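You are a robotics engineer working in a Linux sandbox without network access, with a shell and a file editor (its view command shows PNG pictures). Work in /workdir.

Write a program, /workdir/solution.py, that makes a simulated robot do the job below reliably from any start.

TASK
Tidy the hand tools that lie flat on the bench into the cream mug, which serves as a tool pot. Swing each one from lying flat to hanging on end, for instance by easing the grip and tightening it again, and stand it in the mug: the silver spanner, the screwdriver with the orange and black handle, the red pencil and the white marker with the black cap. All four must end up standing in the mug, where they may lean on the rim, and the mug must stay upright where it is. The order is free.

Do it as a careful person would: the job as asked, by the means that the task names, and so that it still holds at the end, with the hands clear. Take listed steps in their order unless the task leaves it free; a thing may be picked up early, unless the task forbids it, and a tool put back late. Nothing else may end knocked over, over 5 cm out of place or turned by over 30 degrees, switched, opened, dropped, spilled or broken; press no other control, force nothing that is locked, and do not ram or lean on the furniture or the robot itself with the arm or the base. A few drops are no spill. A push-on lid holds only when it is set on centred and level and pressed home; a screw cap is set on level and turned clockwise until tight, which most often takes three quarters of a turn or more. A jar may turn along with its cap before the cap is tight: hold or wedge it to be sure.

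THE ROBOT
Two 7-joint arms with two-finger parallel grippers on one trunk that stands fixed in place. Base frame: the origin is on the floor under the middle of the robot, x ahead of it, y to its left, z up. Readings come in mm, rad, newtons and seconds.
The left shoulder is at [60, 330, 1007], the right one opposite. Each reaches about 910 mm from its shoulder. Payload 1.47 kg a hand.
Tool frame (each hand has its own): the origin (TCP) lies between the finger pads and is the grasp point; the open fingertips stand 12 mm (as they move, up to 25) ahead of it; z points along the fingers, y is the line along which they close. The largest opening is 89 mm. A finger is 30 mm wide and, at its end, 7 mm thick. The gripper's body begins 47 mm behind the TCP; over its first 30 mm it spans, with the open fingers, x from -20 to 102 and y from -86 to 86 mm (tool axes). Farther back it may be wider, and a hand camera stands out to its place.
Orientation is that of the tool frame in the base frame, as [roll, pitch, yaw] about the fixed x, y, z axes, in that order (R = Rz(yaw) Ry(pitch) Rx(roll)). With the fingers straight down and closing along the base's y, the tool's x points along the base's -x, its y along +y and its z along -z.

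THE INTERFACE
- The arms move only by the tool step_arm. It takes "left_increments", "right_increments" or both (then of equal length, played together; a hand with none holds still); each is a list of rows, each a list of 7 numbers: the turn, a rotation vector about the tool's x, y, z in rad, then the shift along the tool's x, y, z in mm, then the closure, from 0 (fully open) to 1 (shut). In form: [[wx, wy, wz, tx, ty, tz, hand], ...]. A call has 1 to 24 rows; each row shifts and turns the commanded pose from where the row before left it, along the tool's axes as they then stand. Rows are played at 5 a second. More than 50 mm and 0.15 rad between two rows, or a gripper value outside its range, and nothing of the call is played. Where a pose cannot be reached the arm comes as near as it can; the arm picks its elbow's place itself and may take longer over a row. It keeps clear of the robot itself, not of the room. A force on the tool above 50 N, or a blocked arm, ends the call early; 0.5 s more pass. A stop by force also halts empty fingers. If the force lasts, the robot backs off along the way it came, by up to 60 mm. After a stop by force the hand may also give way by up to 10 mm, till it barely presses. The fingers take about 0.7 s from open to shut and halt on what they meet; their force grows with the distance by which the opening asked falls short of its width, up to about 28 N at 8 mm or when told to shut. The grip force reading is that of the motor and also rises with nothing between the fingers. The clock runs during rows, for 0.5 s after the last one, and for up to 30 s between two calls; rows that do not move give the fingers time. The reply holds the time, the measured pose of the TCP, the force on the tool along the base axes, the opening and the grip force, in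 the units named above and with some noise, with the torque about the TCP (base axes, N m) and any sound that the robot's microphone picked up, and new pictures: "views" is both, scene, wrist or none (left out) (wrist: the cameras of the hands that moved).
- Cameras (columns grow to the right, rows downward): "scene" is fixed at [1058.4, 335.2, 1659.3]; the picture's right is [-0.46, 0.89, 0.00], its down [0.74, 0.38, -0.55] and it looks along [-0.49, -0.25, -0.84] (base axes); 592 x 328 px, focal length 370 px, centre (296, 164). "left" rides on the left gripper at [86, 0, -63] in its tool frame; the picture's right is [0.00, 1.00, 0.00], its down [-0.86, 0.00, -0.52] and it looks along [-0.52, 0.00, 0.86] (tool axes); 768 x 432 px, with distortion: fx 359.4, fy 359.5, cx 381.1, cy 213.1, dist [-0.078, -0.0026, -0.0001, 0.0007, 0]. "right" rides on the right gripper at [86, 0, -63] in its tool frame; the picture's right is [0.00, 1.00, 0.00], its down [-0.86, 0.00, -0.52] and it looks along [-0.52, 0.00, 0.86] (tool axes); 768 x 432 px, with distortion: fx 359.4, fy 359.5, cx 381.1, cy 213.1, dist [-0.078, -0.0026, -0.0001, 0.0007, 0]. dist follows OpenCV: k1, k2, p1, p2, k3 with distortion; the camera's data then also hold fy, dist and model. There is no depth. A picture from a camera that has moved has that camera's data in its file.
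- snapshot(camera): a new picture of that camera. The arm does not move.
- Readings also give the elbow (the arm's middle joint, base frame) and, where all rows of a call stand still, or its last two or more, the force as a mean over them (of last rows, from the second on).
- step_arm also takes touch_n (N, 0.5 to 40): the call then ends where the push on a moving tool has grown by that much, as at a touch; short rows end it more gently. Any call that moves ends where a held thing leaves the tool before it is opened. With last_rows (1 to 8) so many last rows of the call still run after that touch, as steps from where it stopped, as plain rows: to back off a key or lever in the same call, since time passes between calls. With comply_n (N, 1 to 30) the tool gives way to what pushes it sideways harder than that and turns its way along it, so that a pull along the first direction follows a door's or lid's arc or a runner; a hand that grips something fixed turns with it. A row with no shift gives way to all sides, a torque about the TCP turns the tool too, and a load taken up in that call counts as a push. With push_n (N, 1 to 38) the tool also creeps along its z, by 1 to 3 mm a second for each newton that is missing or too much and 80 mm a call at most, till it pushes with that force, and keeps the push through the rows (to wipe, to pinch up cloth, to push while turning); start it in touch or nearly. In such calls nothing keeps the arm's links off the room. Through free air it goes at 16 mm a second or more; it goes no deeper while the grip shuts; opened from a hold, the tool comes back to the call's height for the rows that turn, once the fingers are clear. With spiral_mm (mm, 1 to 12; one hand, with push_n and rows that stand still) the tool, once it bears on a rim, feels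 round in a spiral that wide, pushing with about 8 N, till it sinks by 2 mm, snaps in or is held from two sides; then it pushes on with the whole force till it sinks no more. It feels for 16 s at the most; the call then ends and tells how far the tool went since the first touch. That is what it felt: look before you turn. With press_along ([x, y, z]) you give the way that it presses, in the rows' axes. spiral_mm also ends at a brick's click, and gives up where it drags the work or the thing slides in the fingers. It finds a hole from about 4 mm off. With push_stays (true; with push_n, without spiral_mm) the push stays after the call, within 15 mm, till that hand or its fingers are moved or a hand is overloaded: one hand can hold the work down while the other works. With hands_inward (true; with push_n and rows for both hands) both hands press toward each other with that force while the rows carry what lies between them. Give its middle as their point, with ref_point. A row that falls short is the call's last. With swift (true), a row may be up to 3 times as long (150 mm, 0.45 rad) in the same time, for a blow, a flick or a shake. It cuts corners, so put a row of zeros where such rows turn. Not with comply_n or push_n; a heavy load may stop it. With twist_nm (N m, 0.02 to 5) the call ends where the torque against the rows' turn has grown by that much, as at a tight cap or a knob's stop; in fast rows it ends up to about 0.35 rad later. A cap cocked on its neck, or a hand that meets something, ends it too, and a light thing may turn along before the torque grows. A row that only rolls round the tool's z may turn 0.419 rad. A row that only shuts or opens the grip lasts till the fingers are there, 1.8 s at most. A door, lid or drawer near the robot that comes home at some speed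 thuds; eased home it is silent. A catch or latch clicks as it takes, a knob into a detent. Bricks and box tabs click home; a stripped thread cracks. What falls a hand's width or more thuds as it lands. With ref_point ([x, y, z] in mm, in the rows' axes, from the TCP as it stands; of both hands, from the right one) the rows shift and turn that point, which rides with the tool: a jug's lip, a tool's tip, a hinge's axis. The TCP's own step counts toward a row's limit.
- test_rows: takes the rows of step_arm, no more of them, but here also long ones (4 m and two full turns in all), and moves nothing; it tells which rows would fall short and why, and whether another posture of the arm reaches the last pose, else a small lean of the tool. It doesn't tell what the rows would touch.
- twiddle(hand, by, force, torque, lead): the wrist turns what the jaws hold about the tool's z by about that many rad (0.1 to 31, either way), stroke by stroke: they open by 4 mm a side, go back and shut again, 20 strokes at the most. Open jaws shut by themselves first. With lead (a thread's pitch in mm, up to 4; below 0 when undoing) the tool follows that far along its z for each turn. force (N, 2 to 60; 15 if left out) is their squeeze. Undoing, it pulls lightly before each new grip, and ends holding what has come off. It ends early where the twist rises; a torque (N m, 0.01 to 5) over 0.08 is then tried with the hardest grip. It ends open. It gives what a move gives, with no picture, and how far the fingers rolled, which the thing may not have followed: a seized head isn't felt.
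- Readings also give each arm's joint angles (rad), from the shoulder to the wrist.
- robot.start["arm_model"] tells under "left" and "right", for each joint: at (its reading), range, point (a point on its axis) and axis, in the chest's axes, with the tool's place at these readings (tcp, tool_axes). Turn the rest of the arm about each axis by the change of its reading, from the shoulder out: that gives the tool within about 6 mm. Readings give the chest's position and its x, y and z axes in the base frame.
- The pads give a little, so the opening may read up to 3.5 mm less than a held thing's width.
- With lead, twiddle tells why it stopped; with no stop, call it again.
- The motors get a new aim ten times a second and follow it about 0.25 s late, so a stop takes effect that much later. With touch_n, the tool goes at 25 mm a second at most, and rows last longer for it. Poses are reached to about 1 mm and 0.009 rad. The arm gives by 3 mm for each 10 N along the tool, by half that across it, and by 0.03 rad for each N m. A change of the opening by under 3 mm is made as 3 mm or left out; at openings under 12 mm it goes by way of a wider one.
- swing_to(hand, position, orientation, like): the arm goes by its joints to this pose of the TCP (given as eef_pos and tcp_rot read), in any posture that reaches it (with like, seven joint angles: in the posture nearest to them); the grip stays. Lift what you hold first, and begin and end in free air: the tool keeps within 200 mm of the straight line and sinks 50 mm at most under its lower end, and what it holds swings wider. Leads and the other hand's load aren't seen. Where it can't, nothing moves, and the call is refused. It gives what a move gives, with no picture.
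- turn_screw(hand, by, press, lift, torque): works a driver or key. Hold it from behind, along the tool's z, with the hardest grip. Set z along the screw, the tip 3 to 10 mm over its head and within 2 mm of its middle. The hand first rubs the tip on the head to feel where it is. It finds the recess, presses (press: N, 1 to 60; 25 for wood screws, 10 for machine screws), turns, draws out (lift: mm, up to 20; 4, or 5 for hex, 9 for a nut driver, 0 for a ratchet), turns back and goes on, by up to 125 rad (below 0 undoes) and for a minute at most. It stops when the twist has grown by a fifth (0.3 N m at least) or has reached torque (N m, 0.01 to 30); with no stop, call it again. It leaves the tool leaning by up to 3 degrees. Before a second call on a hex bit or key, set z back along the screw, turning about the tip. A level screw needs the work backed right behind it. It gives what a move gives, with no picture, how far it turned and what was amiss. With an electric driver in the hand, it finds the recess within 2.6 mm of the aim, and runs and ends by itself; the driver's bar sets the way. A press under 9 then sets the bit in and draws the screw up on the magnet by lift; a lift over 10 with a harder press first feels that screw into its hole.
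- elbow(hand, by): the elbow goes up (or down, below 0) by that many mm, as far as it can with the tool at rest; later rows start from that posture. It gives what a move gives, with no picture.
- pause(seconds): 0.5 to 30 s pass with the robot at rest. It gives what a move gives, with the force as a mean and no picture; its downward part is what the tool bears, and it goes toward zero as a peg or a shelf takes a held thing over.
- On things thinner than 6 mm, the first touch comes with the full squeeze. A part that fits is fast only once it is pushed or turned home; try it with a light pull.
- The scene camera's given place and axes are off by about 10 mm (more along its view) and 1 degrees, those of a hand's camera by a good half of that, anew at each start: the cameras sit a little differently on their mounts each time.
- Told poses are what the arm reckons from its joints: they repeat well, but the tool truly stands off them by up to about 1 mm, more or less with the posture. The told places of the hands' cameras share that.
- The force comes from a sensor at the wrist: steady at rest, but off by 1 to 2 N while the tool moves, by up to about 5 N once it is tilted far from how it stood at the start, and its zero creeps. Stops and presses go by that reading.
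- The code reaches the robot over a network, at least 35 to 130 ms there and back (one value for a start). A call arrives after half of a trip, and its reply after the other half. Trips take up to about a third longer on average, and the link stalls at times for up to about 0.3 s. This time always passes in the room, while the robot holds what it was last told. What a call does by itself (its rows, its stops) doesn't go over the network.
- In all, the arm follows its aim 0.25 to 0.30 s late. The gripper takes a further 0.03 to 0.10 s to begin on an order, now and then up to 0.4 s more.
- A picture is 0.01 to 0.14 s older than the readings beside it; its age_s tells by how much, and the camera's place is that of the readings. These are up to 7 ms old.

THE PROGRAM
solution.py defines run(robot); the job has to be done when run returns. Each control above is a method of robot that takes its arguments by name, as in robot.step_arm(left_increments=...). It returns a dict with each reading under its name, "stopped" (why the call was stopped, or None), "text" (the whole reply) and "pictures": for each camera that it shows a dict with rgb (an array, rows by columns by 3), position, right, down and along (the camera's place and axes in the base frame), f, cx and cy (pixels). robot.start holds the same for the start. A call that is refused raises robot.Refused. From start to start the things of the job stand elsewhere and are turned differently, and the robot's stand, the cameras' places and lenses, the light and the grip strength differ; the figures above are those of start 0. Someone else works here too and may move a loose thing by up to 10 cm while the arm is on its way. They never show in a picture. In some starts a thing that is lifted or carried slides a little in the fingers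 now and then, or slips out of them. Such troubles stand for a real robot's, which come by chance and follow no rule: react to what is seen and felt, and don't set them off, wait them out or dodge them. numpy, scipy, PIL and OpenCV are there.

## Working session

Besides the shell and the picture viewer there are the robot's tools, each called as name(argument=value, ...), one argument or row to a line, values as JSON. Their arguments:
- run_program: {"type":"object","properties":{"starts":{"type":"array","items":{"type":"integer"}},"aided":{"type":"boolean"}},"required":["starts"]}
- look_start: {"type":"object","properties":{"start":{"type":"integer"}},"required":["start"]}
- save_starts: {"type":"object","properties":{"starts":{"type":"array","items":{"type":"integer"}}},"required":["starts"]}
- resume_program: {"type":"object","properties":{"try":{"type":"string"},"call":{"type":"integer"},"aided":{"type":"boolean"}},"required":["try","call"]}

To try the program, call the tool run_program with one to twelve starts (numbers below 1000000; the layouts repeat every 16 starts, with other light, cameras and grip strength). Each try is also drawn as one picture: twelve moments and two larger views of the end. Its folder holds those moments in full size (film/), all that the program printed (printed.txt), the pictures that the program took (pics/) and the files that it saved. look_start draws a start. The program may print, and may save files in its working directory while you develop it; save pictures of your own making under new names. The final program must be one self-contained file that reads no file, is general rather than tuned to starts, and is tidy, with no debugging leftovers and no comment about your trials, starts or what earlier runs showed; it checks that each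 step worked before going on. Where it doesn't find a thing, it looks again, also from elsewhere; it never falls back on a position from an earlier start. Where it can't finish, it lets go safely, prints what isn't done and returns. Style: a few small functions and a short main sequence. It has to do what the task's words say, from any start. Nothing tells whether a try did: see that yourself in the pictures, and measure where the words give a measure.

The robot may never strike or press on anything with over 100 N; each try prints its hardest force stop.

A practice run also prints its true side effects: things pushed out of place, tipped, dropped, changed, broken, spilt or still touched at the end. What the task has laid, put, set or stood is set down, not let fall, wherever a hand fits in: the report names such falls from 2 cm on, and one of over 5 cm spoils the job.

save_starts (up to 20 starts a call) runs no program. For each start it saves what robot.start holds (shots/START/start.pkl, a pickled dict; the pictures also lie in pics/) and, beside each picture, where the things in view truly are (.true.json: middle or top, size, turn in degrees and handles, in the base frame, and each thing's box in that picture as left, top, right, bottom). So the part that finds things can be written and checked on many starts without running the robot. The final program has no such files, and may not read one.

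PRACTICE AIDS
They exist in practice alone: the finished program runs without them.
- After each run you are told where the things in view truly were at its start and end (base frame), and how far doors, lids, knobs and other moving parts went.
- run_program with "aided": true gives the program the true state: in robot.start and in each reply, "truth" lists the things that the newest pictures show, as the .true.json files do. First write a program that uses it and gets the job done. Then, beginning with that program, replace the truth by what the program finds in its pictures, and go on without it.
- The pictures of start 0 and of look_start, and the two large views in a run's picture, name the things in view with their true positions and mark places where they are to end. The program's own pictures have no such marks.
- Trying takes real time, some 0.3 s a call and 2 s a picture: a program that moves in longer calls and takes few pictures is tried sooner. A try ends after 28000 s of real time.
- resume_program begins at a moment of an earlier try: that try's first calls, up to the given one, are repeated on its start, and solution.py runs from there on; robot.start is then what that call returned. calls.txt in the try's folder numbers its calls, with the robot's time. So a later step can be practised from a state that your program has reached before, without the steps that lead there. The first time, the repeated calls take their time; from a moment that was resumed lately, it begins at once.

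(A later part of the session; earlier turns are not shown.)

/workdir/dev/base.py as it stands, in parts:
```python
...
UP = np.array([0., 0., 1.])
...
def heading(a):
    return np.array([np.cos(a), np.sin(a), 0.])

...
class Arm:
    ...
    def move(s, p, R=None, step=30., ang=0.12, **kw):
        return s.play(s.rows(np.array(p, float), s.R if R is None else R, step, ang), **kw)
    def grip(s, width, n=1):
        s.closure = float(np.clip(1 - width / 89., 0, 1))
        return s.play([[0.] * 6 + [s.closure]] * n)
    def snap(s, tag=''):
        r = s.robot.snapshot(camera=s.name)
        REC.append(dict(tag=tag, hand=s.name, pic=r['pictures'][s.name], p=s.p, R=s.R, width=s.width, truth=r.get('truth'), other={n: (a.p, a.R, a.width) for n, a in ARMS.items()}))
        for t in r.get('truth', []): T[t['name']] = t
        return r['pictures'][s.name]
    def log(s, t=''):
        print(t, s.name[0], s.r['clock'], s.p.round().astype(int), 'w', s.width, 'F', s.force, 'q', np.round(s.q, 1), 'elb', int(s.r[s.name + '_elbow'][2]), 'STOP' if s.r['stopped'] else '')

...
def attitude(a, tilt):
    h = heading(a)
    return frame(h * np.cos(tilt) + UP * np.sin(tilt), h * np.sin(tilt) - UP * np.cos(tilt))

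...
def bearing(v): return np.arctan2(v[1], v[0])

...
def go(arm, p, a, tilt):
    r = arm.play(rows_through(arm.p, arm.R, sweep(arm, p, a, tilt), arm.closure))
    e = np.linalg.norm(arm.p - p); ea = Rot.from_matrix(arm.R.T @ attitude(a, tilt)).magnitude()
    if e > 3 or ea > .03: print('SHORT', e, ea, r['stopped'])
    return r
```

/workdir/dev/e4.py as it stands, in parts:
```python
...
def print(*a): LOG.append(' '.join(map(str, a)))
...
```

View /workdir/tmp/a.png

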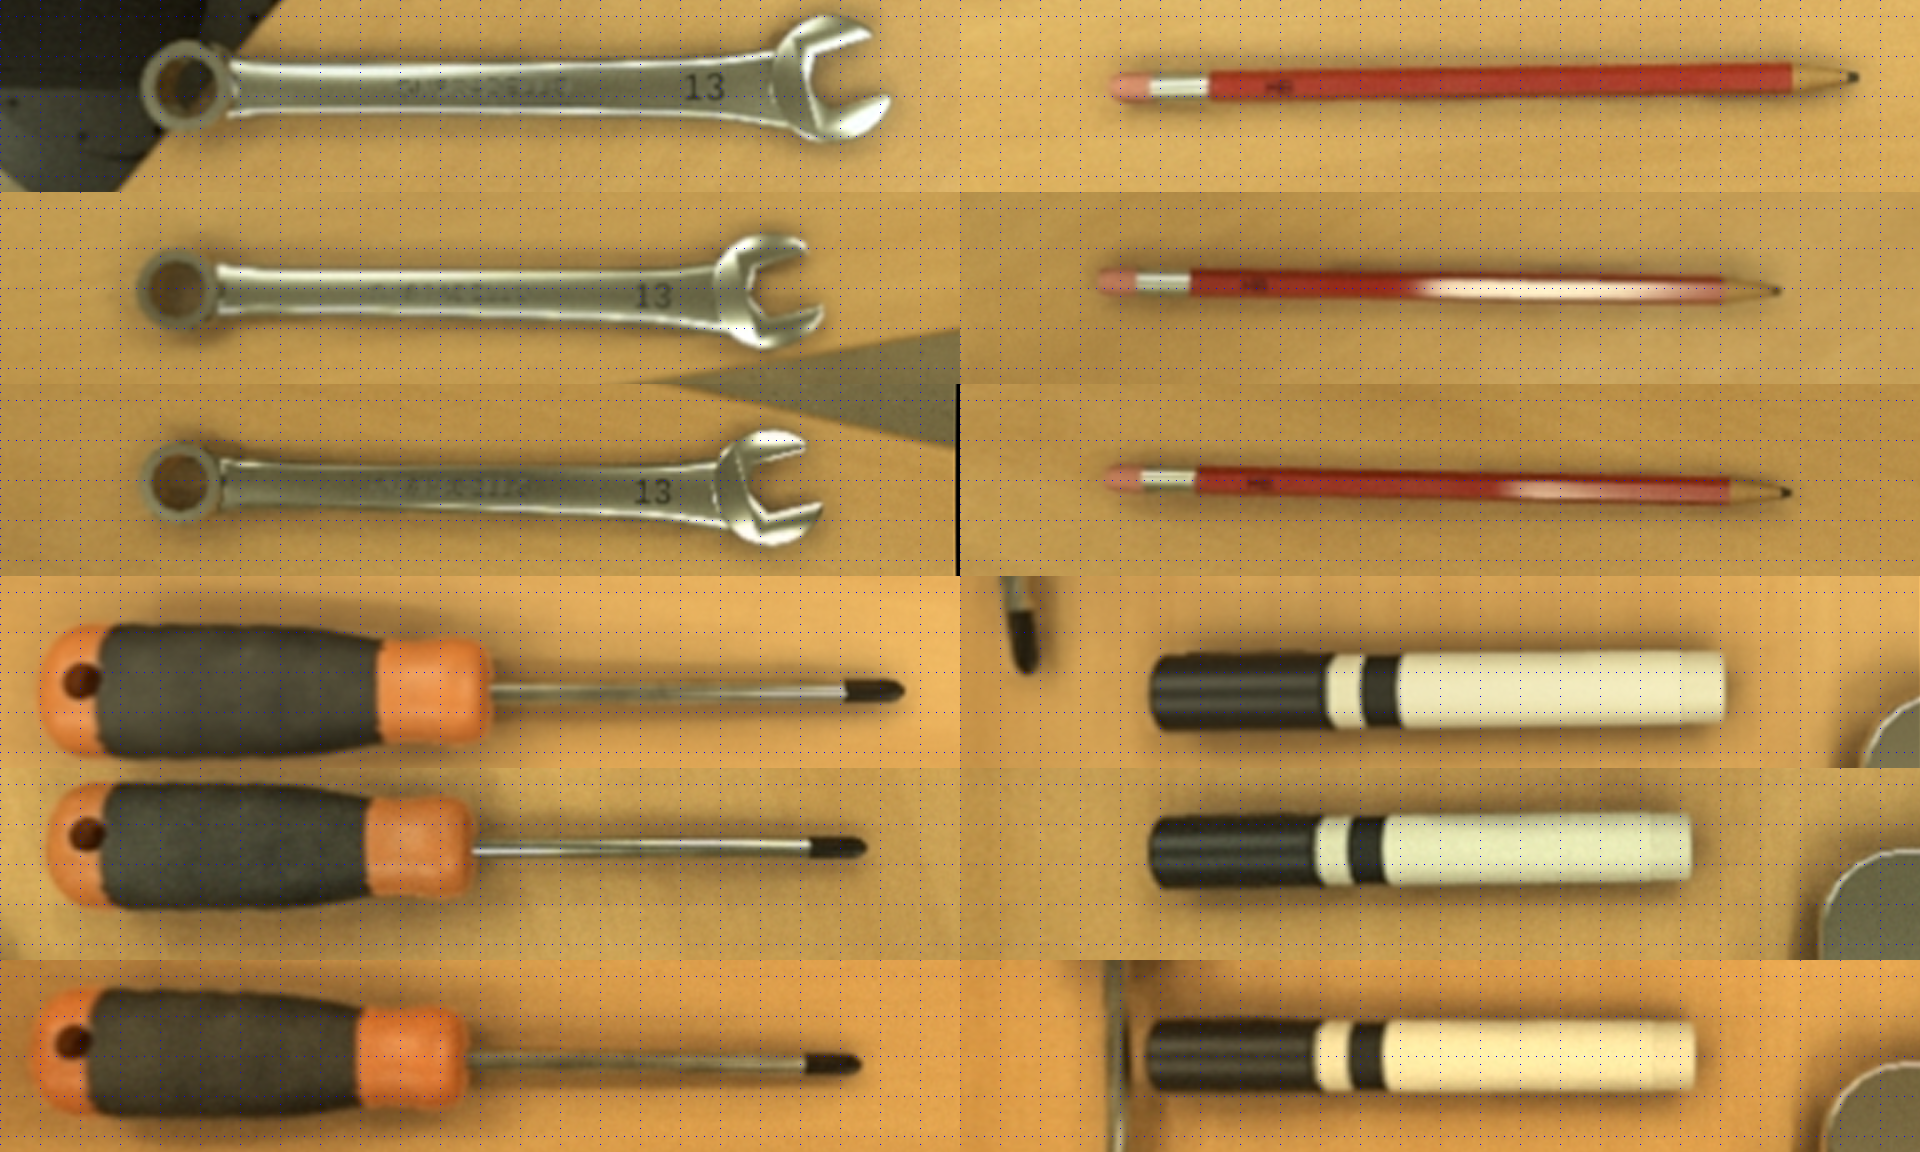

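```bash
cd /workdir; for r in 3 12 5; do grep -E "^lift" runs/005_start$r/log.txt | cut -c1-60; done
cat > dev/calib.py <<'EOF'
import sys; sys.path.insert(0,'dev')
import pickle, time, numpy as np, cv2, glob
from scipy.spatial.transform import Rotation as Rot
from scipy.optimize import least_squares

class View:
    def __init__(s, pic, fix=np.zeros(7)):
        s.pic = pic
        axes = np.column_stack([pic['right'], pic['down'], pic['along']])
        s.eye = pic['position'] + axes @ fix[:3]
        s.axes = axes @ Rot.from_rotvec(fix[3:6]).as_matrix()
        s.K = np.array([[pic['f'] * (1 + fix[6]), 0, pic['cx']], [0, pic.get('fy', pic['f']) * (1 + fix[6]), pic['cy']], [0, 0, 1]])
        s.dist = np.array(pic.get('dist', np.zeros(5)), float)
    def project(s, P):
        d = (P - s.eye) @ s.axes
        x, y = d[..., 0] / d[..., 2], d[..., 1] / d[..., 2]
        k = s.dist; r2 = x * x + y * y
        g = 1 + r2 * (k[0] + r2 * (k[1] + r2 * k[4]))
        return np.stack([s.K[0, 2] + s.K[0, 0] * (x * g + 2 * k[2] * x * y + k[3] * (r2 + 2 * x * x)), s.K[1, 2] + s.K[1, 1] * (y * g + k[2] * (r2 + 2 * y * y) + 2 * k[3] * x * y)], -1)
    def rays(s, px):
        n = cv2.undistortPoints(np.asarray(px, float).reshape(-1, 1, 2), s.K, s.dist).reshape(-1, 2)
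        d = np.column_stack([n, np.ones(len(n))]) @ s.axes.T
        return d / np.linalg.norm(d, axis=1, keepdims=True)

def tracks(pics, z0):
    xs, ys = np.arange(250, 1100, 1.), np.arange(-600, 700, 1.)
    G = np.stack([*np.meshgrid(xs, ys), np.full((len(ys), len(xs)), z0)], -1)
    tops, oks, maps = [], [], []
    for p in pics:
        v = View(p); m = v.project(G).astype('float32')
        d = (G - v.eye); c = d @ v.axes[:, 2] / np.linalg.norm(d, axis=-1)
        g = np.log(p['rgb'].astype('float32').mean(2) + 20)
        valid = np.ones(g.shape, 'uint8'); valid[285:, :262] = 0; valid[285:, 500:] = 0
        tops.append(cv2.GaussianBlur(cv2.remap(g, m[..., 0], m[..., 1], cv2.INTER_LINEAR), (0, 0), 1.0)); maps.append(m)
        oks.append(cv2.erode(cv2.remap(valid, m[..., 0], m[..., 1], cv2.INTER_NEAREST) * (c > .6), np.ones((27, 27), 'uint8')))
    out = []; H, S = 12, 36
    for i in range(len(pics)):
        for j in range(i + 1, len(pics)):
            mask = oks[i] * oks[j]; mask[:H + S] = mask[-H - S - 1:] = 0; mask[:, :H + S] = mask[:, -H - S - 1:] = 0
            pts = cv2.goodFeaturesToTrack(tops[i], 120, 0.01, 10, mask=mask, blockSize=9)
            for u, v in ([] if pts is None else pts.reshape(-1, 2).astype(int)):
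                sc = cv2.matchTemplate(tops[j][v - H - S:v + H + S + 1, u - H - S:u + H + S + 1], tops[i][v - H:v + H + 1, u - H:u + H + 1], cv2.TM_CCOEFF_NORMED)
                _, best, _, (a, b) = cv2.minMaxLoc(sc)
                if best < 0.85 or not (0 < a < 2 * S and 0 < b < 2 * S): continue
                da = (sc[b, a - 1] - sc[b, a + 1]) / (2 * (sc[b, a - 1] - 2 * best + sc[b, a + 1])); db = (sc[b - 1, a] - sc[b + 1, a]) / (2 * (sc[b - 1, a] - 2 * best + sc[b + 1, a]))
                P = G[v, u] + [a - S + da, b - S + db, 0]
                out.append((i, j, *maps[i][v, u], *View(pics[j]).project(P)))
    return np.array(out)

def calibrate(pics, z0=750., fsig=1e-5):
    M = tracks(pics, z0); I, J = M[:, 0].astype(int), M[:, 1].astype(int)
    sig = np.array([6, 6, 15, .012, .012, .012, fsig])
    def meet(fix):
        V = [View(p, fix) for p in pics]
        a, b = np.zeros((2, len(M), 3))
        for k, v in enumerate(V):
            if (I == k).any(): a[I == k] = v.rays(M[I == k, 2:4])
            if (J == k).any(): b[J == k] = v.rays(M[J == k, 4:6])
        E = np.array([v.eye for v in V]); base = E[J] - E[I]
        n = np.cross(a, b); nn = np.linalg.norm(n, axis=1)
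        gap = (base * n).sum(1) / nn
        t = (np.cross(base, b) * n).sum(1) / nn ** 2
        return gap, E[I] + a * t[:, None], nn
    def res(x):
        gap, P, nn = meet(x[:7] * sig)
        return np.concatenate([gap / .5, (P[:, 2] - 757 - x[7]) * nn / 12, x[:7] * .7, [x[7] / 20]])
    x = np.zeros(8)
    for fs in (6, 1):
        x = least_squares(res, x, loss='cauchy', f_scale=fs).x
    gap, P, nn = meet(x[:7] * sig); ok = np.abs(gap) < 1
    return x[:7] * sig, len(M), ok.sum(), np.median(np.abs(gap)), np.percentile(P[ok & (nn > .2), 2], [10, 25, 50, 75])
if __name__ == '__main__':
  for run in sorted(glob.glob('runs/00[45]*')):
    R = pickle.load(open(run + '/rec.pkl', 'rb'))
    for h in ['left', 'right']:
        pics = [x['pic'] for x in R if x['tag'] == 'survey' and x['hand'] == h]
        for fs in (1e-5, .02):
            t = time.time(); fix, n, k, g, z = calibrate(pics, fsig=fs)
            print(run[5:], h[0], fix[:3].round(1), np.degrees(fix[3:6]).round(2), round(fix[6], 3), n, k, round(g, 2), z.round(1), round(time.time() - t, 1))
EOF
python3 dev/calib.py
```

```text
lift r 53.3 [ 572 -276  890] w 16.8 F [0.1 0.3 0.3] q [ 1.1 
lift r 102.0 [ 406 -197  893] w 6.1 F [-0.1  0.4 -1. ] q [-0
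lift l 153.2 [440 259 889] w 0.0 F [ 0.1 -0.2 -0.1] q [ 0.9 
lift l 205.5 [559 295 891] w 7.2 F [ 0.  -0.7 -0.5] q [ 0.9 
lift r 55.6 [ 672 -178  890] w 16.8 F [ 0.2 -0.1 -0.9] q [ 0
lift r 107.7 [ 539 -177  894] w 6.1 F [ 0.4 -0.3 -1.3] q [-0
lift l 164.2 [478 435 891] w 18.5 F [-0.1  0.1 -0.8] q [ 0.3
lift l 219.0 [643 481 891] w 0.0 F [ 0.  -0.1 -0.3] q [-0.8 
lift r 55.6 [ 722 -276  890] w 16.7 F [ 0.2 -0.4 -0.5] q [ 2
lift r 110.9 [ 616 -189  893] w 5.9 F [-0.1 -0.7 -1.2] q [ 2
lift l 165.1 [523 158 891] w 18.0 F [ 0.1  0.4 -0.2] q [ 2.3
lift l 216.6 [640 176 891] w 0.0 F [-0.3  0.4 -0.2] q [ 2.7 
004_start0 l [-1.4 -3.9  4.7] [-0.43 -0.03  0.46] 0.0 142 91 0.55 [751.2 753.2 756.7 764.7] 0.6
004_start0 l [-1.5 -4.1  3.5] [-0.47 -0.04  0.35] 0.005 142 92 0.56 [751.7 753.5 756.9 765. ] 0.4
004_start0 r [ 0.1 -0.5  0.6] [-0.24  0.48 -0.31] -0.0 185 123 0.54 [754.3 758.4 760.9 767. ] 0.5
004_start0 r [-0.8  2.2  6.3] [ 0.18  0.59 -0.69] -0.025 185 122 0.48 [754.9 758.9 761.3 767.9] 0.5
005_start1 l [13.4 -2.6 -0. ] [-0.52  0.19 -0.14] 0.0 104 65 0.33 [750.8 753.2 756.3 764.7] 0.5
005_start1 l [13.3 -2.7 -0.6] [-0.54  0.19 -0.19] 0.002 104 66 0.33 [750.7 753.  757.1 779.7] 0.5
005_start1 r [-3.8  0.1 -4.6] [ 0.82 -0.26  0.21] 0.0 161 93 0.84 [759.2 762.6 769.3 774.9] 0.4
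005_start1 r [-3.5 -0.7 -5.5] [ 0.7  -0.29  0.33] 0.005 161 87 0.82 [759.2 762.4 769.1 773.3] 0.5
005_start12 l [-3.   3.  -6.2] [-0.04  0.39 -0.91] 0.0 124 87 0.32 [753.3 756.4 759.3 762.7] 0.4
005_start12 l [-3.5  2.6 -8.4] [-0.1   0.45 -1.05] 0.007 124 87 0.32 [753.6 756.3 759.3 762.5] 0.4
005_start12 r [-4.4  0.1 -3. ] [ 0.62  0.69 -0.53] -0.0 203 115 0.85 [756.7 760.3 764.1 771.8] 0.5
005_start12 r [-5.2  2.5 -0.3] [ 1.    0.8  -0.73] -0.013 203 118 0.82 [758.1 761.3 764.6 772.2] 0.5
005_start2 l [-5.1  5.8 10.5] [ 0.35  0.47 -0.5 ] -0.0 141 78 0.73 [746.5 752.  754.  758.9] 0.5
005_start2 l [-4.9  6.  12. ] [ 0.37  0.44 -0.4 ] -0.004 141 79 0.67 [747.  752.2 754.6 758.7] 0.6
005_start2 r [  0.1   6.6 -18.8] [ 0.22  0.07 -0.22] 0.0 154 106 0.52 [757.5 763.4 766.7 772.1] 0.5
005_start2 r [  0.9   5.1 -22.7] [-0.   -0.03  0.  ] 0.015 154 108 0.53 [758.3 763.3 766.7 772.6] 0.4
005_start3 l [ 6.   4.4 16.7] [-0.66 -0.51  0.33] -0.0 135 102 0.36 [751.1 753.2 757.8 770.2] 0.4
005_start3 l [ 6.   4.7 17.6] [-0.62 -0.5   0.4 ] -0.003 135 102 0.35 [751.1 753.2 757.9 770.3] 0.4
005_start3 r [-3.5 -1.8 14.7] [-0.45  0.03  0.18] -0.0 118 93 0.38 [759.4 760.9 762.9 765.7] 0.4
005_start3 r [-3.7 -1.3 16. ] [-0.37  0.05  0.09] -0.005 118 93 0.36 [759.1 760.9 762.9 765.6] 0.4
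005_start5 l [  0.4   2.4 -11.8] [ 0.32  0.03 -0.38] 0.0 160 83 0.92 [751.1 754.7 757.2 759.1] 0.4
005_start5 l [ -0.    3.3 -19.3] [ 0.41  0.01 -0.5 ] 0.028 160 82 0.82 [751.9 755.3 758.4 761.1] 0.5
005_start5 r [ 2.9 -2.9 -5.2] [-0.2   0.19 -0.57] -0.0 140 97 0.48 [753.8 756.2 761.5 765.4] 0.5
005_start5 r [ 2.7 -2.2 -3.2] [-0.08  0.21 -0.66] -0.008 140 97 0.42 [754.3 756.1 761.8 766. ] 0.4
005_start7 l [2.5 0.5 3.9] [0.45 0.07 0.69] 0.0 123 72 0.64 [752.6 754.1 758.7 761.5] 0.5
005_start7 l [2.4 0.6 1.6] [0.44 0.04 0.61] 0.008 123 72 0.66 [752.6 754.5 759.7 762.4] 0.4
005_start7 r [-1.9  0.7 17.6] [-0.18  0.07  0.22] 0.0 158 81 0.98 [753.4 755.4 758.4 762.6] 0.4
005_start7 r [-0.9 -0.1 13.9] [-0.36  0.09  0.87] 0.019 158 85 0.9 [756.1 757.6 762.  764.8] 0.4
```

```bash
cd /workdir && cat > dev/e5.py <<'EOF'
LOG = []
def print(*a): LOG.append(' '.join(map(str, a)))
def run(robot):
    try: job(robot)
    finally: open('log.txt', 'w').write('\n'.join(LOG))
def job(robot):
    A = {n: Arm(robot, n) for n in ['left', 'right']}; ARMS.update(A)
    rad = np.radians
    arm = A['left']
    go(arm, [420, 330, 1100], 1.2, 0)
    go(arm, [560, 300, 1050], 0, 0.5); arm.snap()
    get = lambda n: {t['name']: t for t in arm.r['truth']}[n]
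    arm.move(arm.p + UP)
    for name, s, gap in [('spanner', 22, 0), ('spanner', 28, 0), ('spanner', 34, 0), ('spanner', 22, 1), ('spanner', -25, 0), ('spanner', -35, 0), ('spanner', -45, 0), ('pencil', -55, 0), ('pencil', -55, 1), ('pencil', -64, 0), ('pencil', -64, 1), ('pencil', -45, 0)]:
        arm.grip(28)
        for k in range(3):
            t = get(name); c = np.array(t['centre']); u = heading(rad(t['yaw'])); g = c + s * u; g[2] = 750; a = bearing(u * np.sign(s))
            go(arm, g + UP * 130, a, 0); arm.move(g + UP * 32, attitude(a, 0))
            arm.move(g + UP * 20, attitude(a, 0), step=2, touch_n=3)
            if np.linalg.norm(np.array(get(name)['centre']) - c) < 3: break
            print('moved'); arm.move(arm.p + UP * 100)
        z = arm.p[2]
        if gap: arm.move(arm.p + UP * gap)
        arm.grip(0); p0, R0 = arm.p, arm.R; out = [arm.width, arm.force[2]]
        ih = lambda: ((arm.R.T @ (np.array(get(name)['centre']) - arm.p)).round().astype(int).tolist(), arm.width)
        out.append(ih())
        for dz in (15, 115):
            arm.move(p0 + UP * dz, R0); out.append(ih())
        arm.move(p0 + UP * 115 + [-60, 0, 0], R0); arm.move(p0 + UP * 115, R0); out.append(ih())
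        print(name, s, gap, z, *out)
        arm.move(p0 + UP * 20, R0, touch_n=5); arm.move(p0 + UP * 1, R0, touch_n=5); arm.grip(30); arm.move(arm.p + UP * 100)
EOF
cat dev/base.py dev/e5.py > solution.py
```

```text
(no output)
```

run_program(
  starts=[3,12,14,8],
  aided=true,
)

```text
start 3: the program ran to its end; ended at 263 s after 170 calls; force stops 0; side effects: none; picture: runs/006_start3/film.png
truly, at the start (base frame, mm): spanner middle [408.0, 231.0, 754.0], turned 41.0 degrees; mug middle [511.0, 23.0, 797.0], turned -51.0 degrees; cross screwdriver middle [404.0, -171.0, 765.0], turned -84.0 degrees; pencil middle [566.0, 359.0, 754.0], turned -96.0 degrees; whiteboard marker middle [527.0, -276.0, 759.0], turned -90.0 degrees; black marker cap middle [470.0, -276.0, 759.0], turned -90.0 degrees; short printed finger link middle [675.0, 205.0, 754.0], turned -114.0 degrees; thumb nut middle [650.0, 60.0, 764.0], turned -63.0 degrees
truly, at the end (base frame, mm): spanner middle [427.0, 184.0, 754.0], turned 33.0 degrees; mug middle [511.0, 23.0, 797.0], turned -51.0 degrees; cross screwdriver middle [404.0, -171.0, 765.0], turned -84.0 degrees; pencil middle [573.0, 375.0, 754.0], turned -79.0 degrees; whiteboard marker middle [527.0, -276.0, 759.0], turned -90.0 degrees; home key middle [647.0, 454.0, 778.0], slid to -0.0 (shut 0.0, open 2.0); tilt down key middle [647.0, 482.0, 778.0], slid to -0.0 (shut 0.0, open 2.0); shutter key middle [681.0, 454.0, 778.0], slid to -0.0 (shut 0.0, open 2.0); elbow down key middle [647.0, 510.0, 778.0], slid to -0.0 (shut 0.0, open 2.0); tilt up key middle [681.0, 482.0, 778.0], slid to -0.0 (shut 0.0, open 2.0); lift down key middle [647.0, 538.0, 778.0], slid to -0.0 (shut 0.0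, open 2.0); elbow up key middle [681.0, 510.0, 778.0], slid to -0.0 (shut 0.0, open 2.0); jog pendant middle [685.0, 510.0, 763.0], turned -90.0 degrees; lift up key middle [681.0, 538.0, 778.0], slid to -0.0 (shut 0.0, open 2.0); pan right key middle [647.0, 566.0, 778.0], slid to -0.0 (shut 0.0, open 2.0); pan left key middle [681.0, 566.0, 778.0], slid to -0.0 (shut 0.0, open 2.0)
truly, parts that move: home key slides from 0 (shut) to 2 (open) mm: -0 at the start, -0 to -0 on the way, -0 at the end; tilt down key slides from 0 (shut) to 2 (open) mm: -0 at the start, -0 to -0 on the way, -0 at the end; shutter key slides from 0 (shut) to 2 (open) mm: -0 at the start, -0 to -0 on the way, -0 at the end; elbow down key slides from 0 (shut) to 2 (open) mm: -0 at the start, -0 to -0 on the way, -0 at the end; tilt up key slides from 0 (shut) to 2 (open) mm: -0 at the start, -0 to -0 on the way, -0 at the end; lift down key slides from 0 (shut) to 2 (open) mm: -0 at the start, -0 to -0 on the way, -0 at the end; elbow up key slides from 0 (shut) to 2 (open) mm: -0 at the start, -0 to -0 on the way, -0 at the end; lift up key slides from 0 (shut) to 2 (open) mm: -0 at the start, -0 to -0 on the way, -0 at the end

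start 12: the program ran to its end; ended at 264 s after 165 calls; force stops 0; side effects: none; picture: runs/006_start12/film.png
truly, at the start (base frame, mm): spanner middle [487.0, 394.0, 754.0], turned 102.0 degrees; mug middle [618.0, 51.0, 797.0], turned 14.0 degrees; cross screwdriver middle [540.0, -150.0, 765.0], turned -90.0 degrees; pencil middle [664.0, 419.0, 754.0], turned 108.0 degrees; whiteboard marker middle [627.0, -176.0, 759.0], turned -90.0 degrees; black marker cap middle [570.0, -175.0, 759.0], turned -90.0 degrees
truly, at the end (base frame, mm): spanner middle [507.0, 395.0, 754.0], turned 100.0 degrees; mug middle [618.0, 51.0, 797.0], turned 14.0 degrees; cross screwdriver middle [540.0, -150.0, 765.0], turned -90.0 degrees; pencil middle [666.0, 398.0, 754.0], turned 108.0 degrees; whiteboard marker middle [627.0, -176.0, 759.0], turned -90.0 degrees; short printed finger link middle [775.0, 305.0, 754.0], turned -114.0 degrees; long printed finger link middle [815.0, 335.0, 754.0], turned -38.0 degrees; home key middle [747.0, 554.0, 778.0], slid to -0.0 (shut 0.0, open 2.0); thumb nut middle [750.0, 160.0, 764.0], turned -63.0 degrees; clamp plate middle [750.0, 160.0, 762.0], turned -63.0 degrees; toothed pulley middle [825.0, 205.0, 758.0], turned -90.0 degrees; shutter key middle [781.0, 554.0, 778.0], slid to -0.0 (shut 0.0, open 2.0); tilt down key middle [747.0, 582.0, 778.0], slid to -0.0 (shut 0.0, open 2.0); tilt up key middle [781.0, 582.0, 778.0], slid to -0.0 (shut 0.0, open 2.0); elbow down key middle [747.0, 610.0, 778.0], slid to -0.0 (shut 0.0, open 2.0); elbow up key middle [781.0, 610.0, 778.0], slid to -0.0 (shut 0.0, open 2.0)
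truly, parts that move: home key slides from 0 (shut) to 2 (open) mm: -0 at the start, -0 to -0 on the way, -0 at the end; shutter key slides from 0 (shut) to 2 (open) mm: -0 at the start, -0 to -0 on the way, -0 at the end; tilt down key slides from 0 (shut) to 2 (open) mm: -0 at the start, -0 to -0 on the way, -0 at the end; tilt up key slides from 0 (shut) to 2 (open) mm: -0 at the start, -0 to -0 on the way, -0 at the end; elbow down key slides from 0 (shut) to 2 (open) mm: -0 at the start, -0 to -0 on the way, -0 at the end; lift down key slides from 0 (shut) to 2 (open) mm: -0 at the start, -0 to -0 on the way, -0 at the end; elbow up key slides from 0 (shut) to 2 (open) mm: -0 at the start, -0 to -0 on the way, -0 at the end; pan right key slides from 0 (shut) to 2 (open) mm: -0 at the start, -0 to -0 on the way, -0 at the end

start 14: the program ran to its end; ended at 264 s after 165 calls; force stops 0; side effects: none; picture: runs/006_start14/film.png
truly, at the start (base frame, mm): spanner middle [556.0, 321.0, 754.0], turned -76.0 degrees; mug middle [662.0, 52.0, 797.0], turned -80.0 degrees; cross screwdriver middle [590.0, -150.0, 765.0], turned -90.0 degrees; pencil middle [690.0, 430.0, 754.0], turned -131.0 degrees; whiteboard marker middle [677.0, -176.0, 759.0], turned -90.0 degrees
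truly, at the end (base frame, mm): spanner middle [563.0, 315.0, 754.0], turned -71.0 degrees; mug middle [662.0, 52.0, 797.0], turned -80.0 degrees; cross screwdriver middle [590.0, -150.0, 765.0], turned -90.0 degrees; pencil middle [728.0, 460.0, 754.0], turned -131.0 degrees; whiteboard marker middle [677.0, -176.0, 759.0], turned -90.0 degrees; home key middle [797.0, 554.0, 778.0], slid to -0.0 (shut 0.0, open 2.0); shutter key middle [831.0, 554.0, 778.0], slid to -0.0 (shut 0.0, open 2.0); tilt down key middle [797.0, 582.0, 778.0], slid to -0.0 (shut 0.0, open 2.0); tilt up key middle [831.0, 582.0, 778.0], slid to -0.0 (shut 0.0, open 2.0); elbow down key middle [797.0, 610.0, 778.0], slid to -0.0 (shut 0.0, open 2.0); elbow up key middle [831.0, 610.0, 778.0], slid to -0.0 (shut 0.0, open 2.0); lift down key middle [797.0, 638.0, 778.0], slid to -0.0 (shut 0.0, open 2.0); jog pendant middle [835.0, 610.0, 763.0], turned -90.0 degrees; lift up key middle [831.0, 638.0, 778.0], slid to -0.0 (shut 0.0, open 2.0); pan right key middle [797.0, 666.0, 778.0], slid to -0.0 (shut 0.0, open 2.0); pan left key middle [831.0, 666.0, 778.0], slid to -0.0 (shut 0.0, open 2.0)
truly, parts that move: home key slides from 0 (shut) to 2 (open) mm: -0 at the start, -0 to -0 on the way, -0 at the end; tilt down key slides from 0 (shut) to 2 (open) mm: -0 at the start, -0 to -0 on the way, -0 at the end; shutter key slides from 0 (shut) to 2 (open) mm: -0 at the start, -0 to -0 on the way, -0 at the end; elbow down key slides from 0 (shut) to 2 (open) mm: -0 at the start, -0 to -0 on the way, -0 at the end; tilt up key slides from 0 (shut) to 2 (open) mm: -0 at the start, -0 to -0 on the way, -0 at the end; lift down key slides from 0 (shut) to 2 (open) mm: -0 at the start, -0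 to -0 on the way, -0 at the end; elbow up key slides from 0 (shut) to 2 (open) mm: -0 at the start, -0 to -0 on the way, -0 at the end; lift up key slides from 0 (shut) to 2 (open) mm: -0 at the start, -0 to -0 on the way, -0 at the end

start 8: the program ran to its end; ended at 261 s after 169 calls; force stops 0; side effects: none; picture: runs/006_start8/film.png
truly, at the start (base frame, mm): spanner middle [638.0, 290.0, 754.0], turned -82.0 degrees; mug middle [688.0, 15.0, 797.0], turned -21.0 degrees; cross screwdriver middle [550.0, -294.0, 765.0], turned 87.0 degrees; pencil middle [752.0, 264.0, 754.0], turned -64.0 degrees; whiteboard marker middle [677.0, -276.0, 759.0], turned -90.0 degrees
truly, at the end (base frame, mm): spanner middle [646.0, 290.0, 754.0], turned -76.0 degrees; mug middle [688.0, 15.0, 797.0], turned -21.0 degrees; cross screwdriver middle [550.0, -294.0, 765.0], turned 87.0 degrees; pencil middle [713.0, 348.0, 754.0], turned -64.0 degrees; whiteboard marker middle [677.0, -276.0, 759.0], turned -90.0 degrees; home key middle [797.0, 454.0, 778.0], slid to -0.0 (shut 0.0, open 2.0); tilt down key middle [797.0, 482.0, 778.0], slid to -0.0 (shut 0.0, open 2.0); shutter key middle [831.0, 454.0, 778.0], slid to -0.0 (shut 0.0, open 2.0); elbow down key middle [797.0, 510.0, 778.0], slid to -0.0 (shut 0.0, open 2.0); tilt up key middle [831.0, 482.0, 778.0], slid to -0.0 (shut 0.0, open 2.0); lift down key middle [797.0, 538.0, 778.0], slid to -0.0 (shut 0.0, open 2.0); elbow up key middle [831.0, 510.0, 778.0], slid to -0.0 (shut 0.0, open 2.0); jog pendant middle [835.0, 510.0, 763.0], turned -90.0 degrees; lift up key middle [831.0, 538.0, 778.0], slid to -0.0 (shut 0.0, open 2.0); pan right key middle [797.0, 566.0,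 778.0], slid to -0.0 (shut 0.0, open 2.0); pan left key middle [831.0, 566.0, 778.0], slid to -0.0 (shut 0.0, open 2.0)
truly, parts that move: home key slides from 0 (shut) to 2 (open) mm: -0 at the start, -0 to -0 on the way, -0 at the end; tilt down key slides from 0 (shut) to 2 (open) mm: -0 at the start, -0 to -0 on the way, -0 at the end; shutter key slides from 0 (shut) to 2 (open) mm: -0 at the start, -0 to -0 on the way, -0 at the end; elbow down key slides from 0 (shut) to 2 (open) mm: -0 at the start, -0 to -0 on the way, -0 at the end; tilt up key slides from 0 (shut) to 2 (open) mm: -0 at the start, -0 to -0 on the way, -0 at the end; lift down key slides from 0 (shut) to 2 (open) mm: -0 at the start, -0 to -0 on the way, -0 at the end; elbow up key slides from 0 (shut) to 2 (open) mm: -0 at the start, -0 to -0 on the way, -0 at the end; pan right key slides from 0 (shut) to 2 (open) mm: -0 at the start, -0 to -0 on the way, -0 at the end
```

```bash
cd /workdir; for r in runs/006*; do echo == $r; cat $r/log.txt | tr -d ',' | cut -c1-140; echo; done
```

```text
== runs/006_start12
spanner 22 0 774.7 14.7 0.5 ([-22 0 21] 14.7) ([-22 -1 21] 14.7) ([-17 0 118] 0.0) ([-17 -1 136] 0.0)
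spanner 28 0 774.9 15.1 0.6 ([-28 -1 21] 15.1) ([-27 0 21] 15.1) ([-28 -1 22] 15.1) ([-27 -1 21] 15.1)
spanner 34 0 774.8 16.8 0.6 ([-34 0 21] 16.8) ([-33 1 36] 14.7) ([-33 1 42] 0.0) ([-33 0 135] 0.0)
spanner 22 1 774.8 14.7 0.0 ([-22 -1 22] 14.7) ([-23 -1 22] 14.7) ([-22 0 21] 14.7) ([-22 0 24] 14.7)
spanner -25 0 774.9 13.2 0.1 ([-25 1 21] 13.2) ([-25 0 21] 13.2) ([-25 1 21] 13.2) ([-25 0 21] 13.2)
spanner -35 0 774.9 13.2 0.6 ([-34 0 21] 13.2) ([-34 0 21] 13.2) ([-26 3 131] 0.0) ([-25 3 136] 0.0)
spanner -45 0 774.8 13.7 0.5 ([-45 0 21] 13.7) ([-46 0 21] 13.7) ([-45 1 21] 13.7) ([-46 1 21] 13.7)
pencil -55 0 774.8 7.6 0.2 ([-55 0 21] 7.6) ([-55 0 21] 7.6) ([-56 0 21] 7.6) ([-55 0 21] 7.6)
pencil -55 1 774.9 7.6 0.0 ([-54 0 22] 7.6) ([-55 0 22] 7.6) ([-54 0 22] 7.6) ([-54 0 22] 7.6)
pencil -64 0 774.9 7.6 0.0 ([-64 0 21] 7.6) ([-64 0 21] 7.6) ([-64 0 21] 7.6) ([-64 0 21] 7.6)
pencil -64 1 774.7 7.6 -0.1 ([-64 0 22] 7.6) ([-63 -1 36] 6.1) ([-62 -1 43] 0.0) ([-63 -1 136] 0.0)
pencil -45 0 774.9 6.7 0.1 ([-44 -1 21] 6.7) ([-44 -1 21] 6.7) ([-43 0 21] 6.7) ([-43 -1 21] 6.7)

== runs/006_start14
spanner 22 0 775.1 14.8 0.4 ([-22 -1 21] 14.8) ([-22 -1 21] 14.8) ([-23 -1 21] 14.8) ([-23 -1 21] 14.8)
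spanner 28 0 774.7 15.1 0.6 ([-28 -1 21] 15.1) ([-28 -1 21] 15.1) ([-28 -2 21] 15.1) ([-28 0 21] 15.1)
spanner 34 0 774.9 16.8 0.6 ([-34 -1 21] 16.8) ([-34 -2 21] 16.8) ([-27 0 124] 0.0) ([-28 0 136] 0.0)
spanner 22 1 774.6 14.8 -0.1 ([-22 -2 22] 14.8) ([-23 -1 21] 14.8) ([-23 -1 22] 14.8) ([-22 -1 22] 14.8)
spanner -25 0 774.9 13.3 0.4 ([-25 1 21] 13.3) ([-25 1 21] 13.3) ([-25 1 21] 13.3) ([-24 1 21] 13.3)
spanner -35 0 774.8 13.3 0.7 ([-36 1 21] 13.3) ([-36 1 21] 13.3) ([-35 1 21] 13.3) ([-36 1 21] 13.3)
spanner -45 0 775.0 13.6 0.5 ([-45 1 21] 13.6) ([-46 1 21] 13.6) ([-46 0 22] 13.6) ([-46 1 21] 13.6)
pencil -55 0 774.8 7.7 0.5 ([-55 0 21] 7.7) ([-55 1 28] 7.7) ([-36 1 71] 7.7) ([-6 0 136] 0.0)
SHORT 12.596406811608713 0.005613858027651988 None
pencil -55 1 774.8 7.7 0.2 ([-54 0 22] 7.7) ([-54 0 21] 7.7) ([-54 0 22] 7.7) ([-54 0 22] 7.7)
SHORT 70.29577322809222 0.006979825012825533 None
pencil -64 0 793.4 0.0 0.2 ([-56 3 39] 0.0) ([-55 3 55] 0.0) ([-54 3 67] 0.0) ([-45 15 155] 0.0)
SHORT 62.318141748578746 0.006276640549848891 None
pencil -64 1 787.6 0.0 0.1 ([-59 3 34] 0.0) ([-59 3 48] 0.0) ([-58 4 74] 0.0) ([-50 13 150] 0.0)
pencil -45 0 774.5 6.8 0.4 ([-46 0 21] 6.8) ([-46 1 20] 6.8) ([-46 0 21] 6.8) ([-45 0 20] 6.8)

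== runs/006_start3
moved
spanner 22 0 775.4 14.8 0.6 ([-23 -1 22] 14.8) ([-23 -1 22] 14.8) ([-22 -1 23] 14.8) ([-22 -1 22] 14.8)
spanner 28 0 775.4 15.1 -0.1 ([-28 -2 22] 15.1) ([-28 -1 22] 15.1) ([13 -8 137] 0.0) ([12 -6 136] 0.0)
spanner 34 0 775.3 16.5 0.7 ([-33 -2 22] 16.5) ([-33 -2 22] 16.5) ([-34 -2 22] 16.5) ([-32 -1 27] 15.9)
spanner 22 1 775.4 14.8 -0.2 ([-22 -1 22] 14.8) ([-22 -2 23] 14.8) ([-22 -2 22] 14.8) ([-23 -1 23] 14.8)
spanner -25 0 775.3 13.3 0.6 ([-26 1 22] 13.3) ([-26 1 21] 13.3) ([-26 1 22] 13.3) ([-26 1 22] 13.3)
spanner -35 0 775.4 13.3 0.0 ([-35 1 21] 13.3) ([-36 2 21] 13.3) ([-36 1 22] 13.3) ([-25 9 137] 0.0)
spanner -45 0 775.3 13.3 0.4 ([-44 1 22] 13.3) ([-45 1 22] 13.3) ([-43 1 23] 13.3) ([26 0 138] 0.0)
pencil -55 0 775.4 7.5 0.0 ([-56 0 21] 7.5) ([-56 -1 22] 7.5) ([-56 0 22] 7.5) ([-56 -1 21] 7.5)
pencil -55 1 775.3 7.5 -0.3 ([-55 0 22] 7.5) ([-55 0 22] 7.5) ([-54 0 22] 7.5) ([-54 0 22] 7.5)
pencil -64 0 775.5 7.5 0.0 ([-65 0 21] 7.5) ([-64 0 21] 7.5) ([-65 0 21] 7.5) ([-65 0 22] 7.5)
pencil -64 1 775.4 7.5 -0.6 ([-64 0 22] 7.5) ([-64 0 22] 7.5) ([-63 0 22] 7.5) ([-63 0 22] 7.5)
pencil -45 0 775.2 7.2 -0.2 ([-45 0 21] 7.2) ([-45 -1 22] 6.7) ([-45 0 22] 6.7) ([-45 0 22] 6.7)

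== runs/006_start8
spanner 22 0 775.3 14.8 0.5 ([-22 0 22] 14.8) ([-22 -1 22] 14.8) ([-22 -1 22] 14.8) ([-22 -1 22] 14.8)
spanner 28 0 775.4 15.2 0.3 ([-27 -1 22] 15.2) ([-27 -2 22] 15.2) ([-27 -1 22] 15.2) ([-28 -2 22] 15.2)
spanner 34 0 775.4 16.0 0.6 ([-33 -1 22] 16.0) ([-34 -1 22] 16.0) ([-33 -1 23] 16.0) ([-34 -1 22] 16.0)
spanner 22 1 775.4 14.8 0.2 ([-21 -1 22] 14.8) ([-22 -1 23] 14.8) ([-22 -1 23] 14.8) ([-21 -1 23] 14.8)
spanner -25 0 775.3 13.2 0.4 ([-25 1 21] 13.2) ([-24 1 22] 13.2) ([-24 1 22] 13.2) ([-25 1 22] 13.2)
spanner -35 0 775.1 13.2 0.5 ([-35 1 21] 13.2) ([-36 0 22] 13.2) ([-35 1 22] 13.2) ([-35 1 22] 13.2)
spanner -45 0 775.2 13.6 0.3 ([-45 0 21] 13.6) ([-45 2 22] 13.6) ([-45 1 22] 13.6) ([-45 1 21] 13.6)
moved
pencil -55 0 775.4 7.6 0.3 ([-56 0 22] 7.6) ([-56 0 22] 7.6) ([-56 1 22] 7.6) ([-56 1 22] 7.6)
pencil -55 1 775.5 7.6 0.6 ([-54 1 23] 7.6) ([-54 0 22] 7.6) ([-54 0 23] 7.6) ([-54 0 23] 7.6)
pencil -64 0 775.3 7.6 0.2 ([-64 1 21] 7.6) ([-64 0 21] 7.6) ([-65 1 21] 7.6) ([-64 1 21] 7.6)
pencil -64 1 775.2 7.6 0.1 ([-64 1 22] 7.6) ([-64 0 22] 7.6) ([-65 1 22] 7.6) ([-64 0 22] 7.6)
pencil -45 0 775.5 7.2 0.5 ([-44 0 22] 7.2) ([-45 0 22] 7.2) ([-45 0 21] 7.2) ([-45 1 22] 7.2)
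```

```bash
cd /workdir; python3 - <<'EOF'
import pickle,cv2,numpy as np
ims=[[],[]]
for r,n in [(2,'spanner'),(7,'spanner'),(12,'spanner'),(3,'pencil'),(3,'cross screwdriver'),(1,'whiteboard marker')]:
    R=pickle.load(open(f'runs/005_start{r}/rec.pkl','rb'))
    a=[x for x in R if x['tag']=='swung '+n][0]['pic']['rgb']; b=[x for x in R if x['tag']=='empty '+n][0]['pic']['rgb']
    x0=250 if n in('spanner','pencil') else 270
    ims[0].append(a[20:380,x0:x0+250,::-1])
    d=np.abs(np.log(a+20.)-np.log(b+20.)).max(2)
    ims[1].append(np.dstack([np.clip(d*600,0,255).astype('uint8')]*3)[20:380,x0:x0+250])
cv2.imwrite('tmp/a.png',np.vstack([np.hstack(i) for i in ims]))
EOF
```

```text
(no output)
```

View /workdir/tmp/a.png

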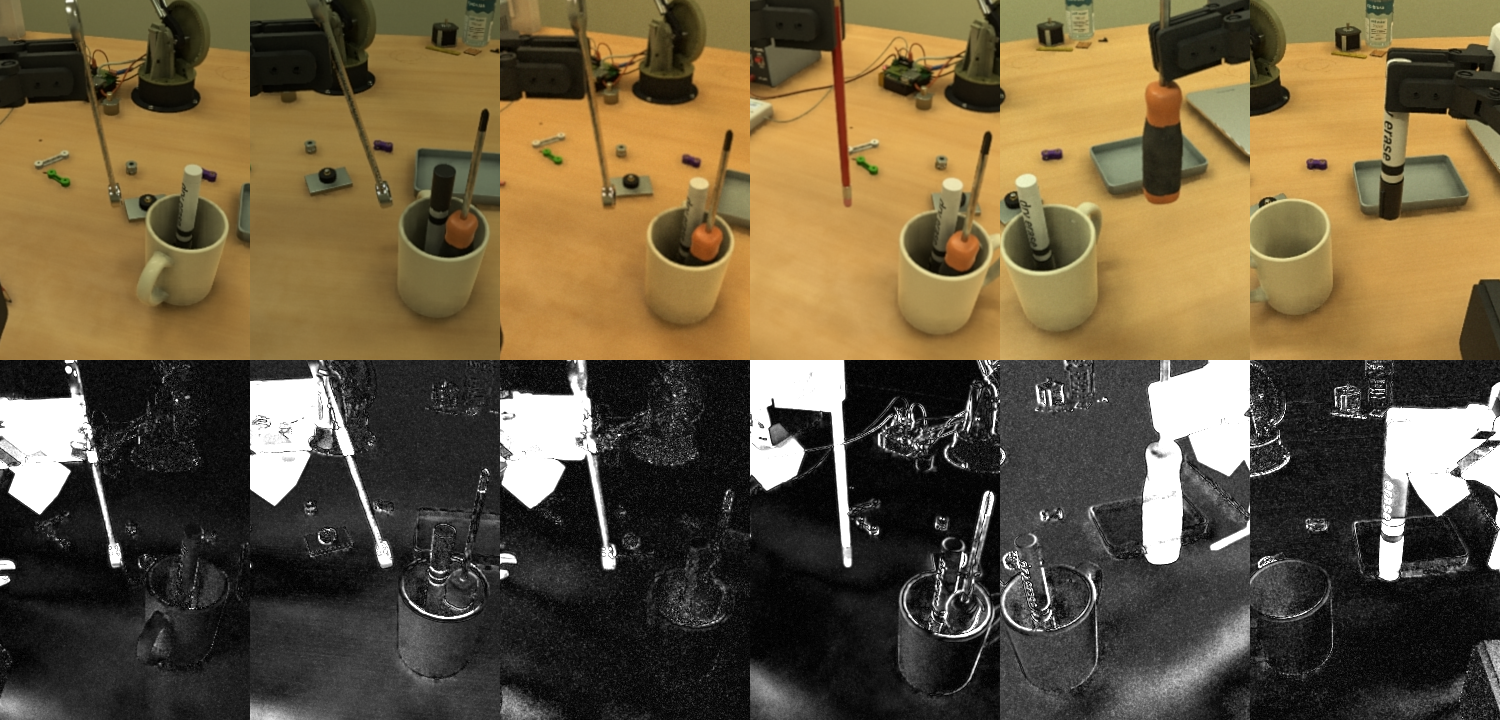

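```bash
cd /workdir; cat > dev/stats.py <<'EOF'
import sys; sys.path.insert(0,'dev')
from calib import *
import collections
def feats(rgb):
    im = cv2.GaussianBlur(rgb.astype('float32'), (0, 0), 0.6)
    warm = im[..., 0] - im[..., 2]
    wood = np.median(im[warm > np.percentile(warm, 75)], 0)
    g = np.log((im / wood + 0.06) / 1.06)
    return np.dstack([g.mean(2), g[..., 0] - g[..., 1], g[..., 1] - g[..., 2]]).astype('float32'), wood
S = collections.defaultdict(list)
parts = {'spanner': [('steel', -55, 50, 3)], 'pencil': [('red', -58, 66, 0), ('ferrule', -74, -66, 0), ('eraser', -83, -80, 0)], 'cross screwdriver': [('grip', -80, -28, 6), ('orange', -17, -3, 5), ('shaft', 10, 80, 0)], 'whiteboard marker': [('cap', -70, -42, 3), ('white', -12, 50, 3)]}
FIX = {}
for run in sorted(glob.glob('runs/00[45]*')):
    R = pickle.load(open(run + '/rec.pkl', 'rb'))
    fix = {h: calibrate([x['pic'] for x in R if x['tag'] == 'survey' and x['hand'] == h])[0] for h in ['left', 'right']}; FIX[run] = fix
    for x in R:
        v = View(x['pic'], fix[x['hand']]); F, wood = feats(x['pic']['rgb'])
        def samp(P):
            m = v.project(P); m = m[(m[:, 0] > 5) & (m[:, 0] < 762) & (m[:, 1] > 5) & (m[:, 1] < 280)]
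            return F[np.round(m[:, 1]).astype(int), np.round(m[:, 0]).astype(int)]
        for t in x['truth']:
            n = t['name']; c = np.array(t['centre']); a = np.radians(t['yaw'])
            if n == 'mug' and x['tag'].startswith(('top white','survey', 'empty white')):
                c = c - 17.5 * np.array([np.cos(a), np.sin(a), 0]); k = np.arange(40) * .157
                S['rim'] += list(samp(np.column_stack([c[0] + 37 * np.cos(k), c[1] + 37 * np.sin(k), 845 + 0 * k])))
            if n not in parts: continue
            if x['tag'].startswith(('survey', 'above0')) and c[2] < 770:
                if 'marker' in n: a = 0
                u = np.array([np.cos(a), np.sin(a), 0]); w = np.array([-u[1], u[0], 0]); pre = ''
            elif x['tag'] == 'swung ' + n and c[2] > 900 and n != 'spanner' and not (run.endswith('7') and 'marker' in n):
                u = np.array([0, 0, 1.]) * (1 if n != 'pencil' else 1); w = u * 0; pre = 'hang '
            else: continue
            for cl, s0, s1, vv in parts[n]:
                s = np.linspace(s0, s1 if not (pre and cl == 'white') else 15, 12)[:, None]
                for q in (-vv, 0, vv): S[pre + cl] += list(samp(c + s * u + q * w))
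                if not pre and cl in ('steel', 'red', 'grip', 'white'): S['flank ' + cl] += list(samp(c + s * u + {'steel': 11, 'red': 8, 'grip': 21, 'white': 13}[cl] * w))
pickle.dump(FIX, open('tmp/fix.pkl', 'wb'))
np.set_printoptions(suppress=True, linewidth=200)
for k, v in S.items():
    v = np.array(v); print(k.ljust(13), len(v), *[np.percentile(v[:, i], [3, 15, 50, 85, 97]).round(2) for i in range(3)])
EOF
python3 dev/stats.py
```

```text
Traceback (most recent call last):
  File "/workdir/dev/stats.py", line 22, in <module>
    n = t['name']; c = np.array(t['centre']); a = np.radians(t['yaw'])
                                                             ~^^^^^^^
KeyError: 'yaw'
```

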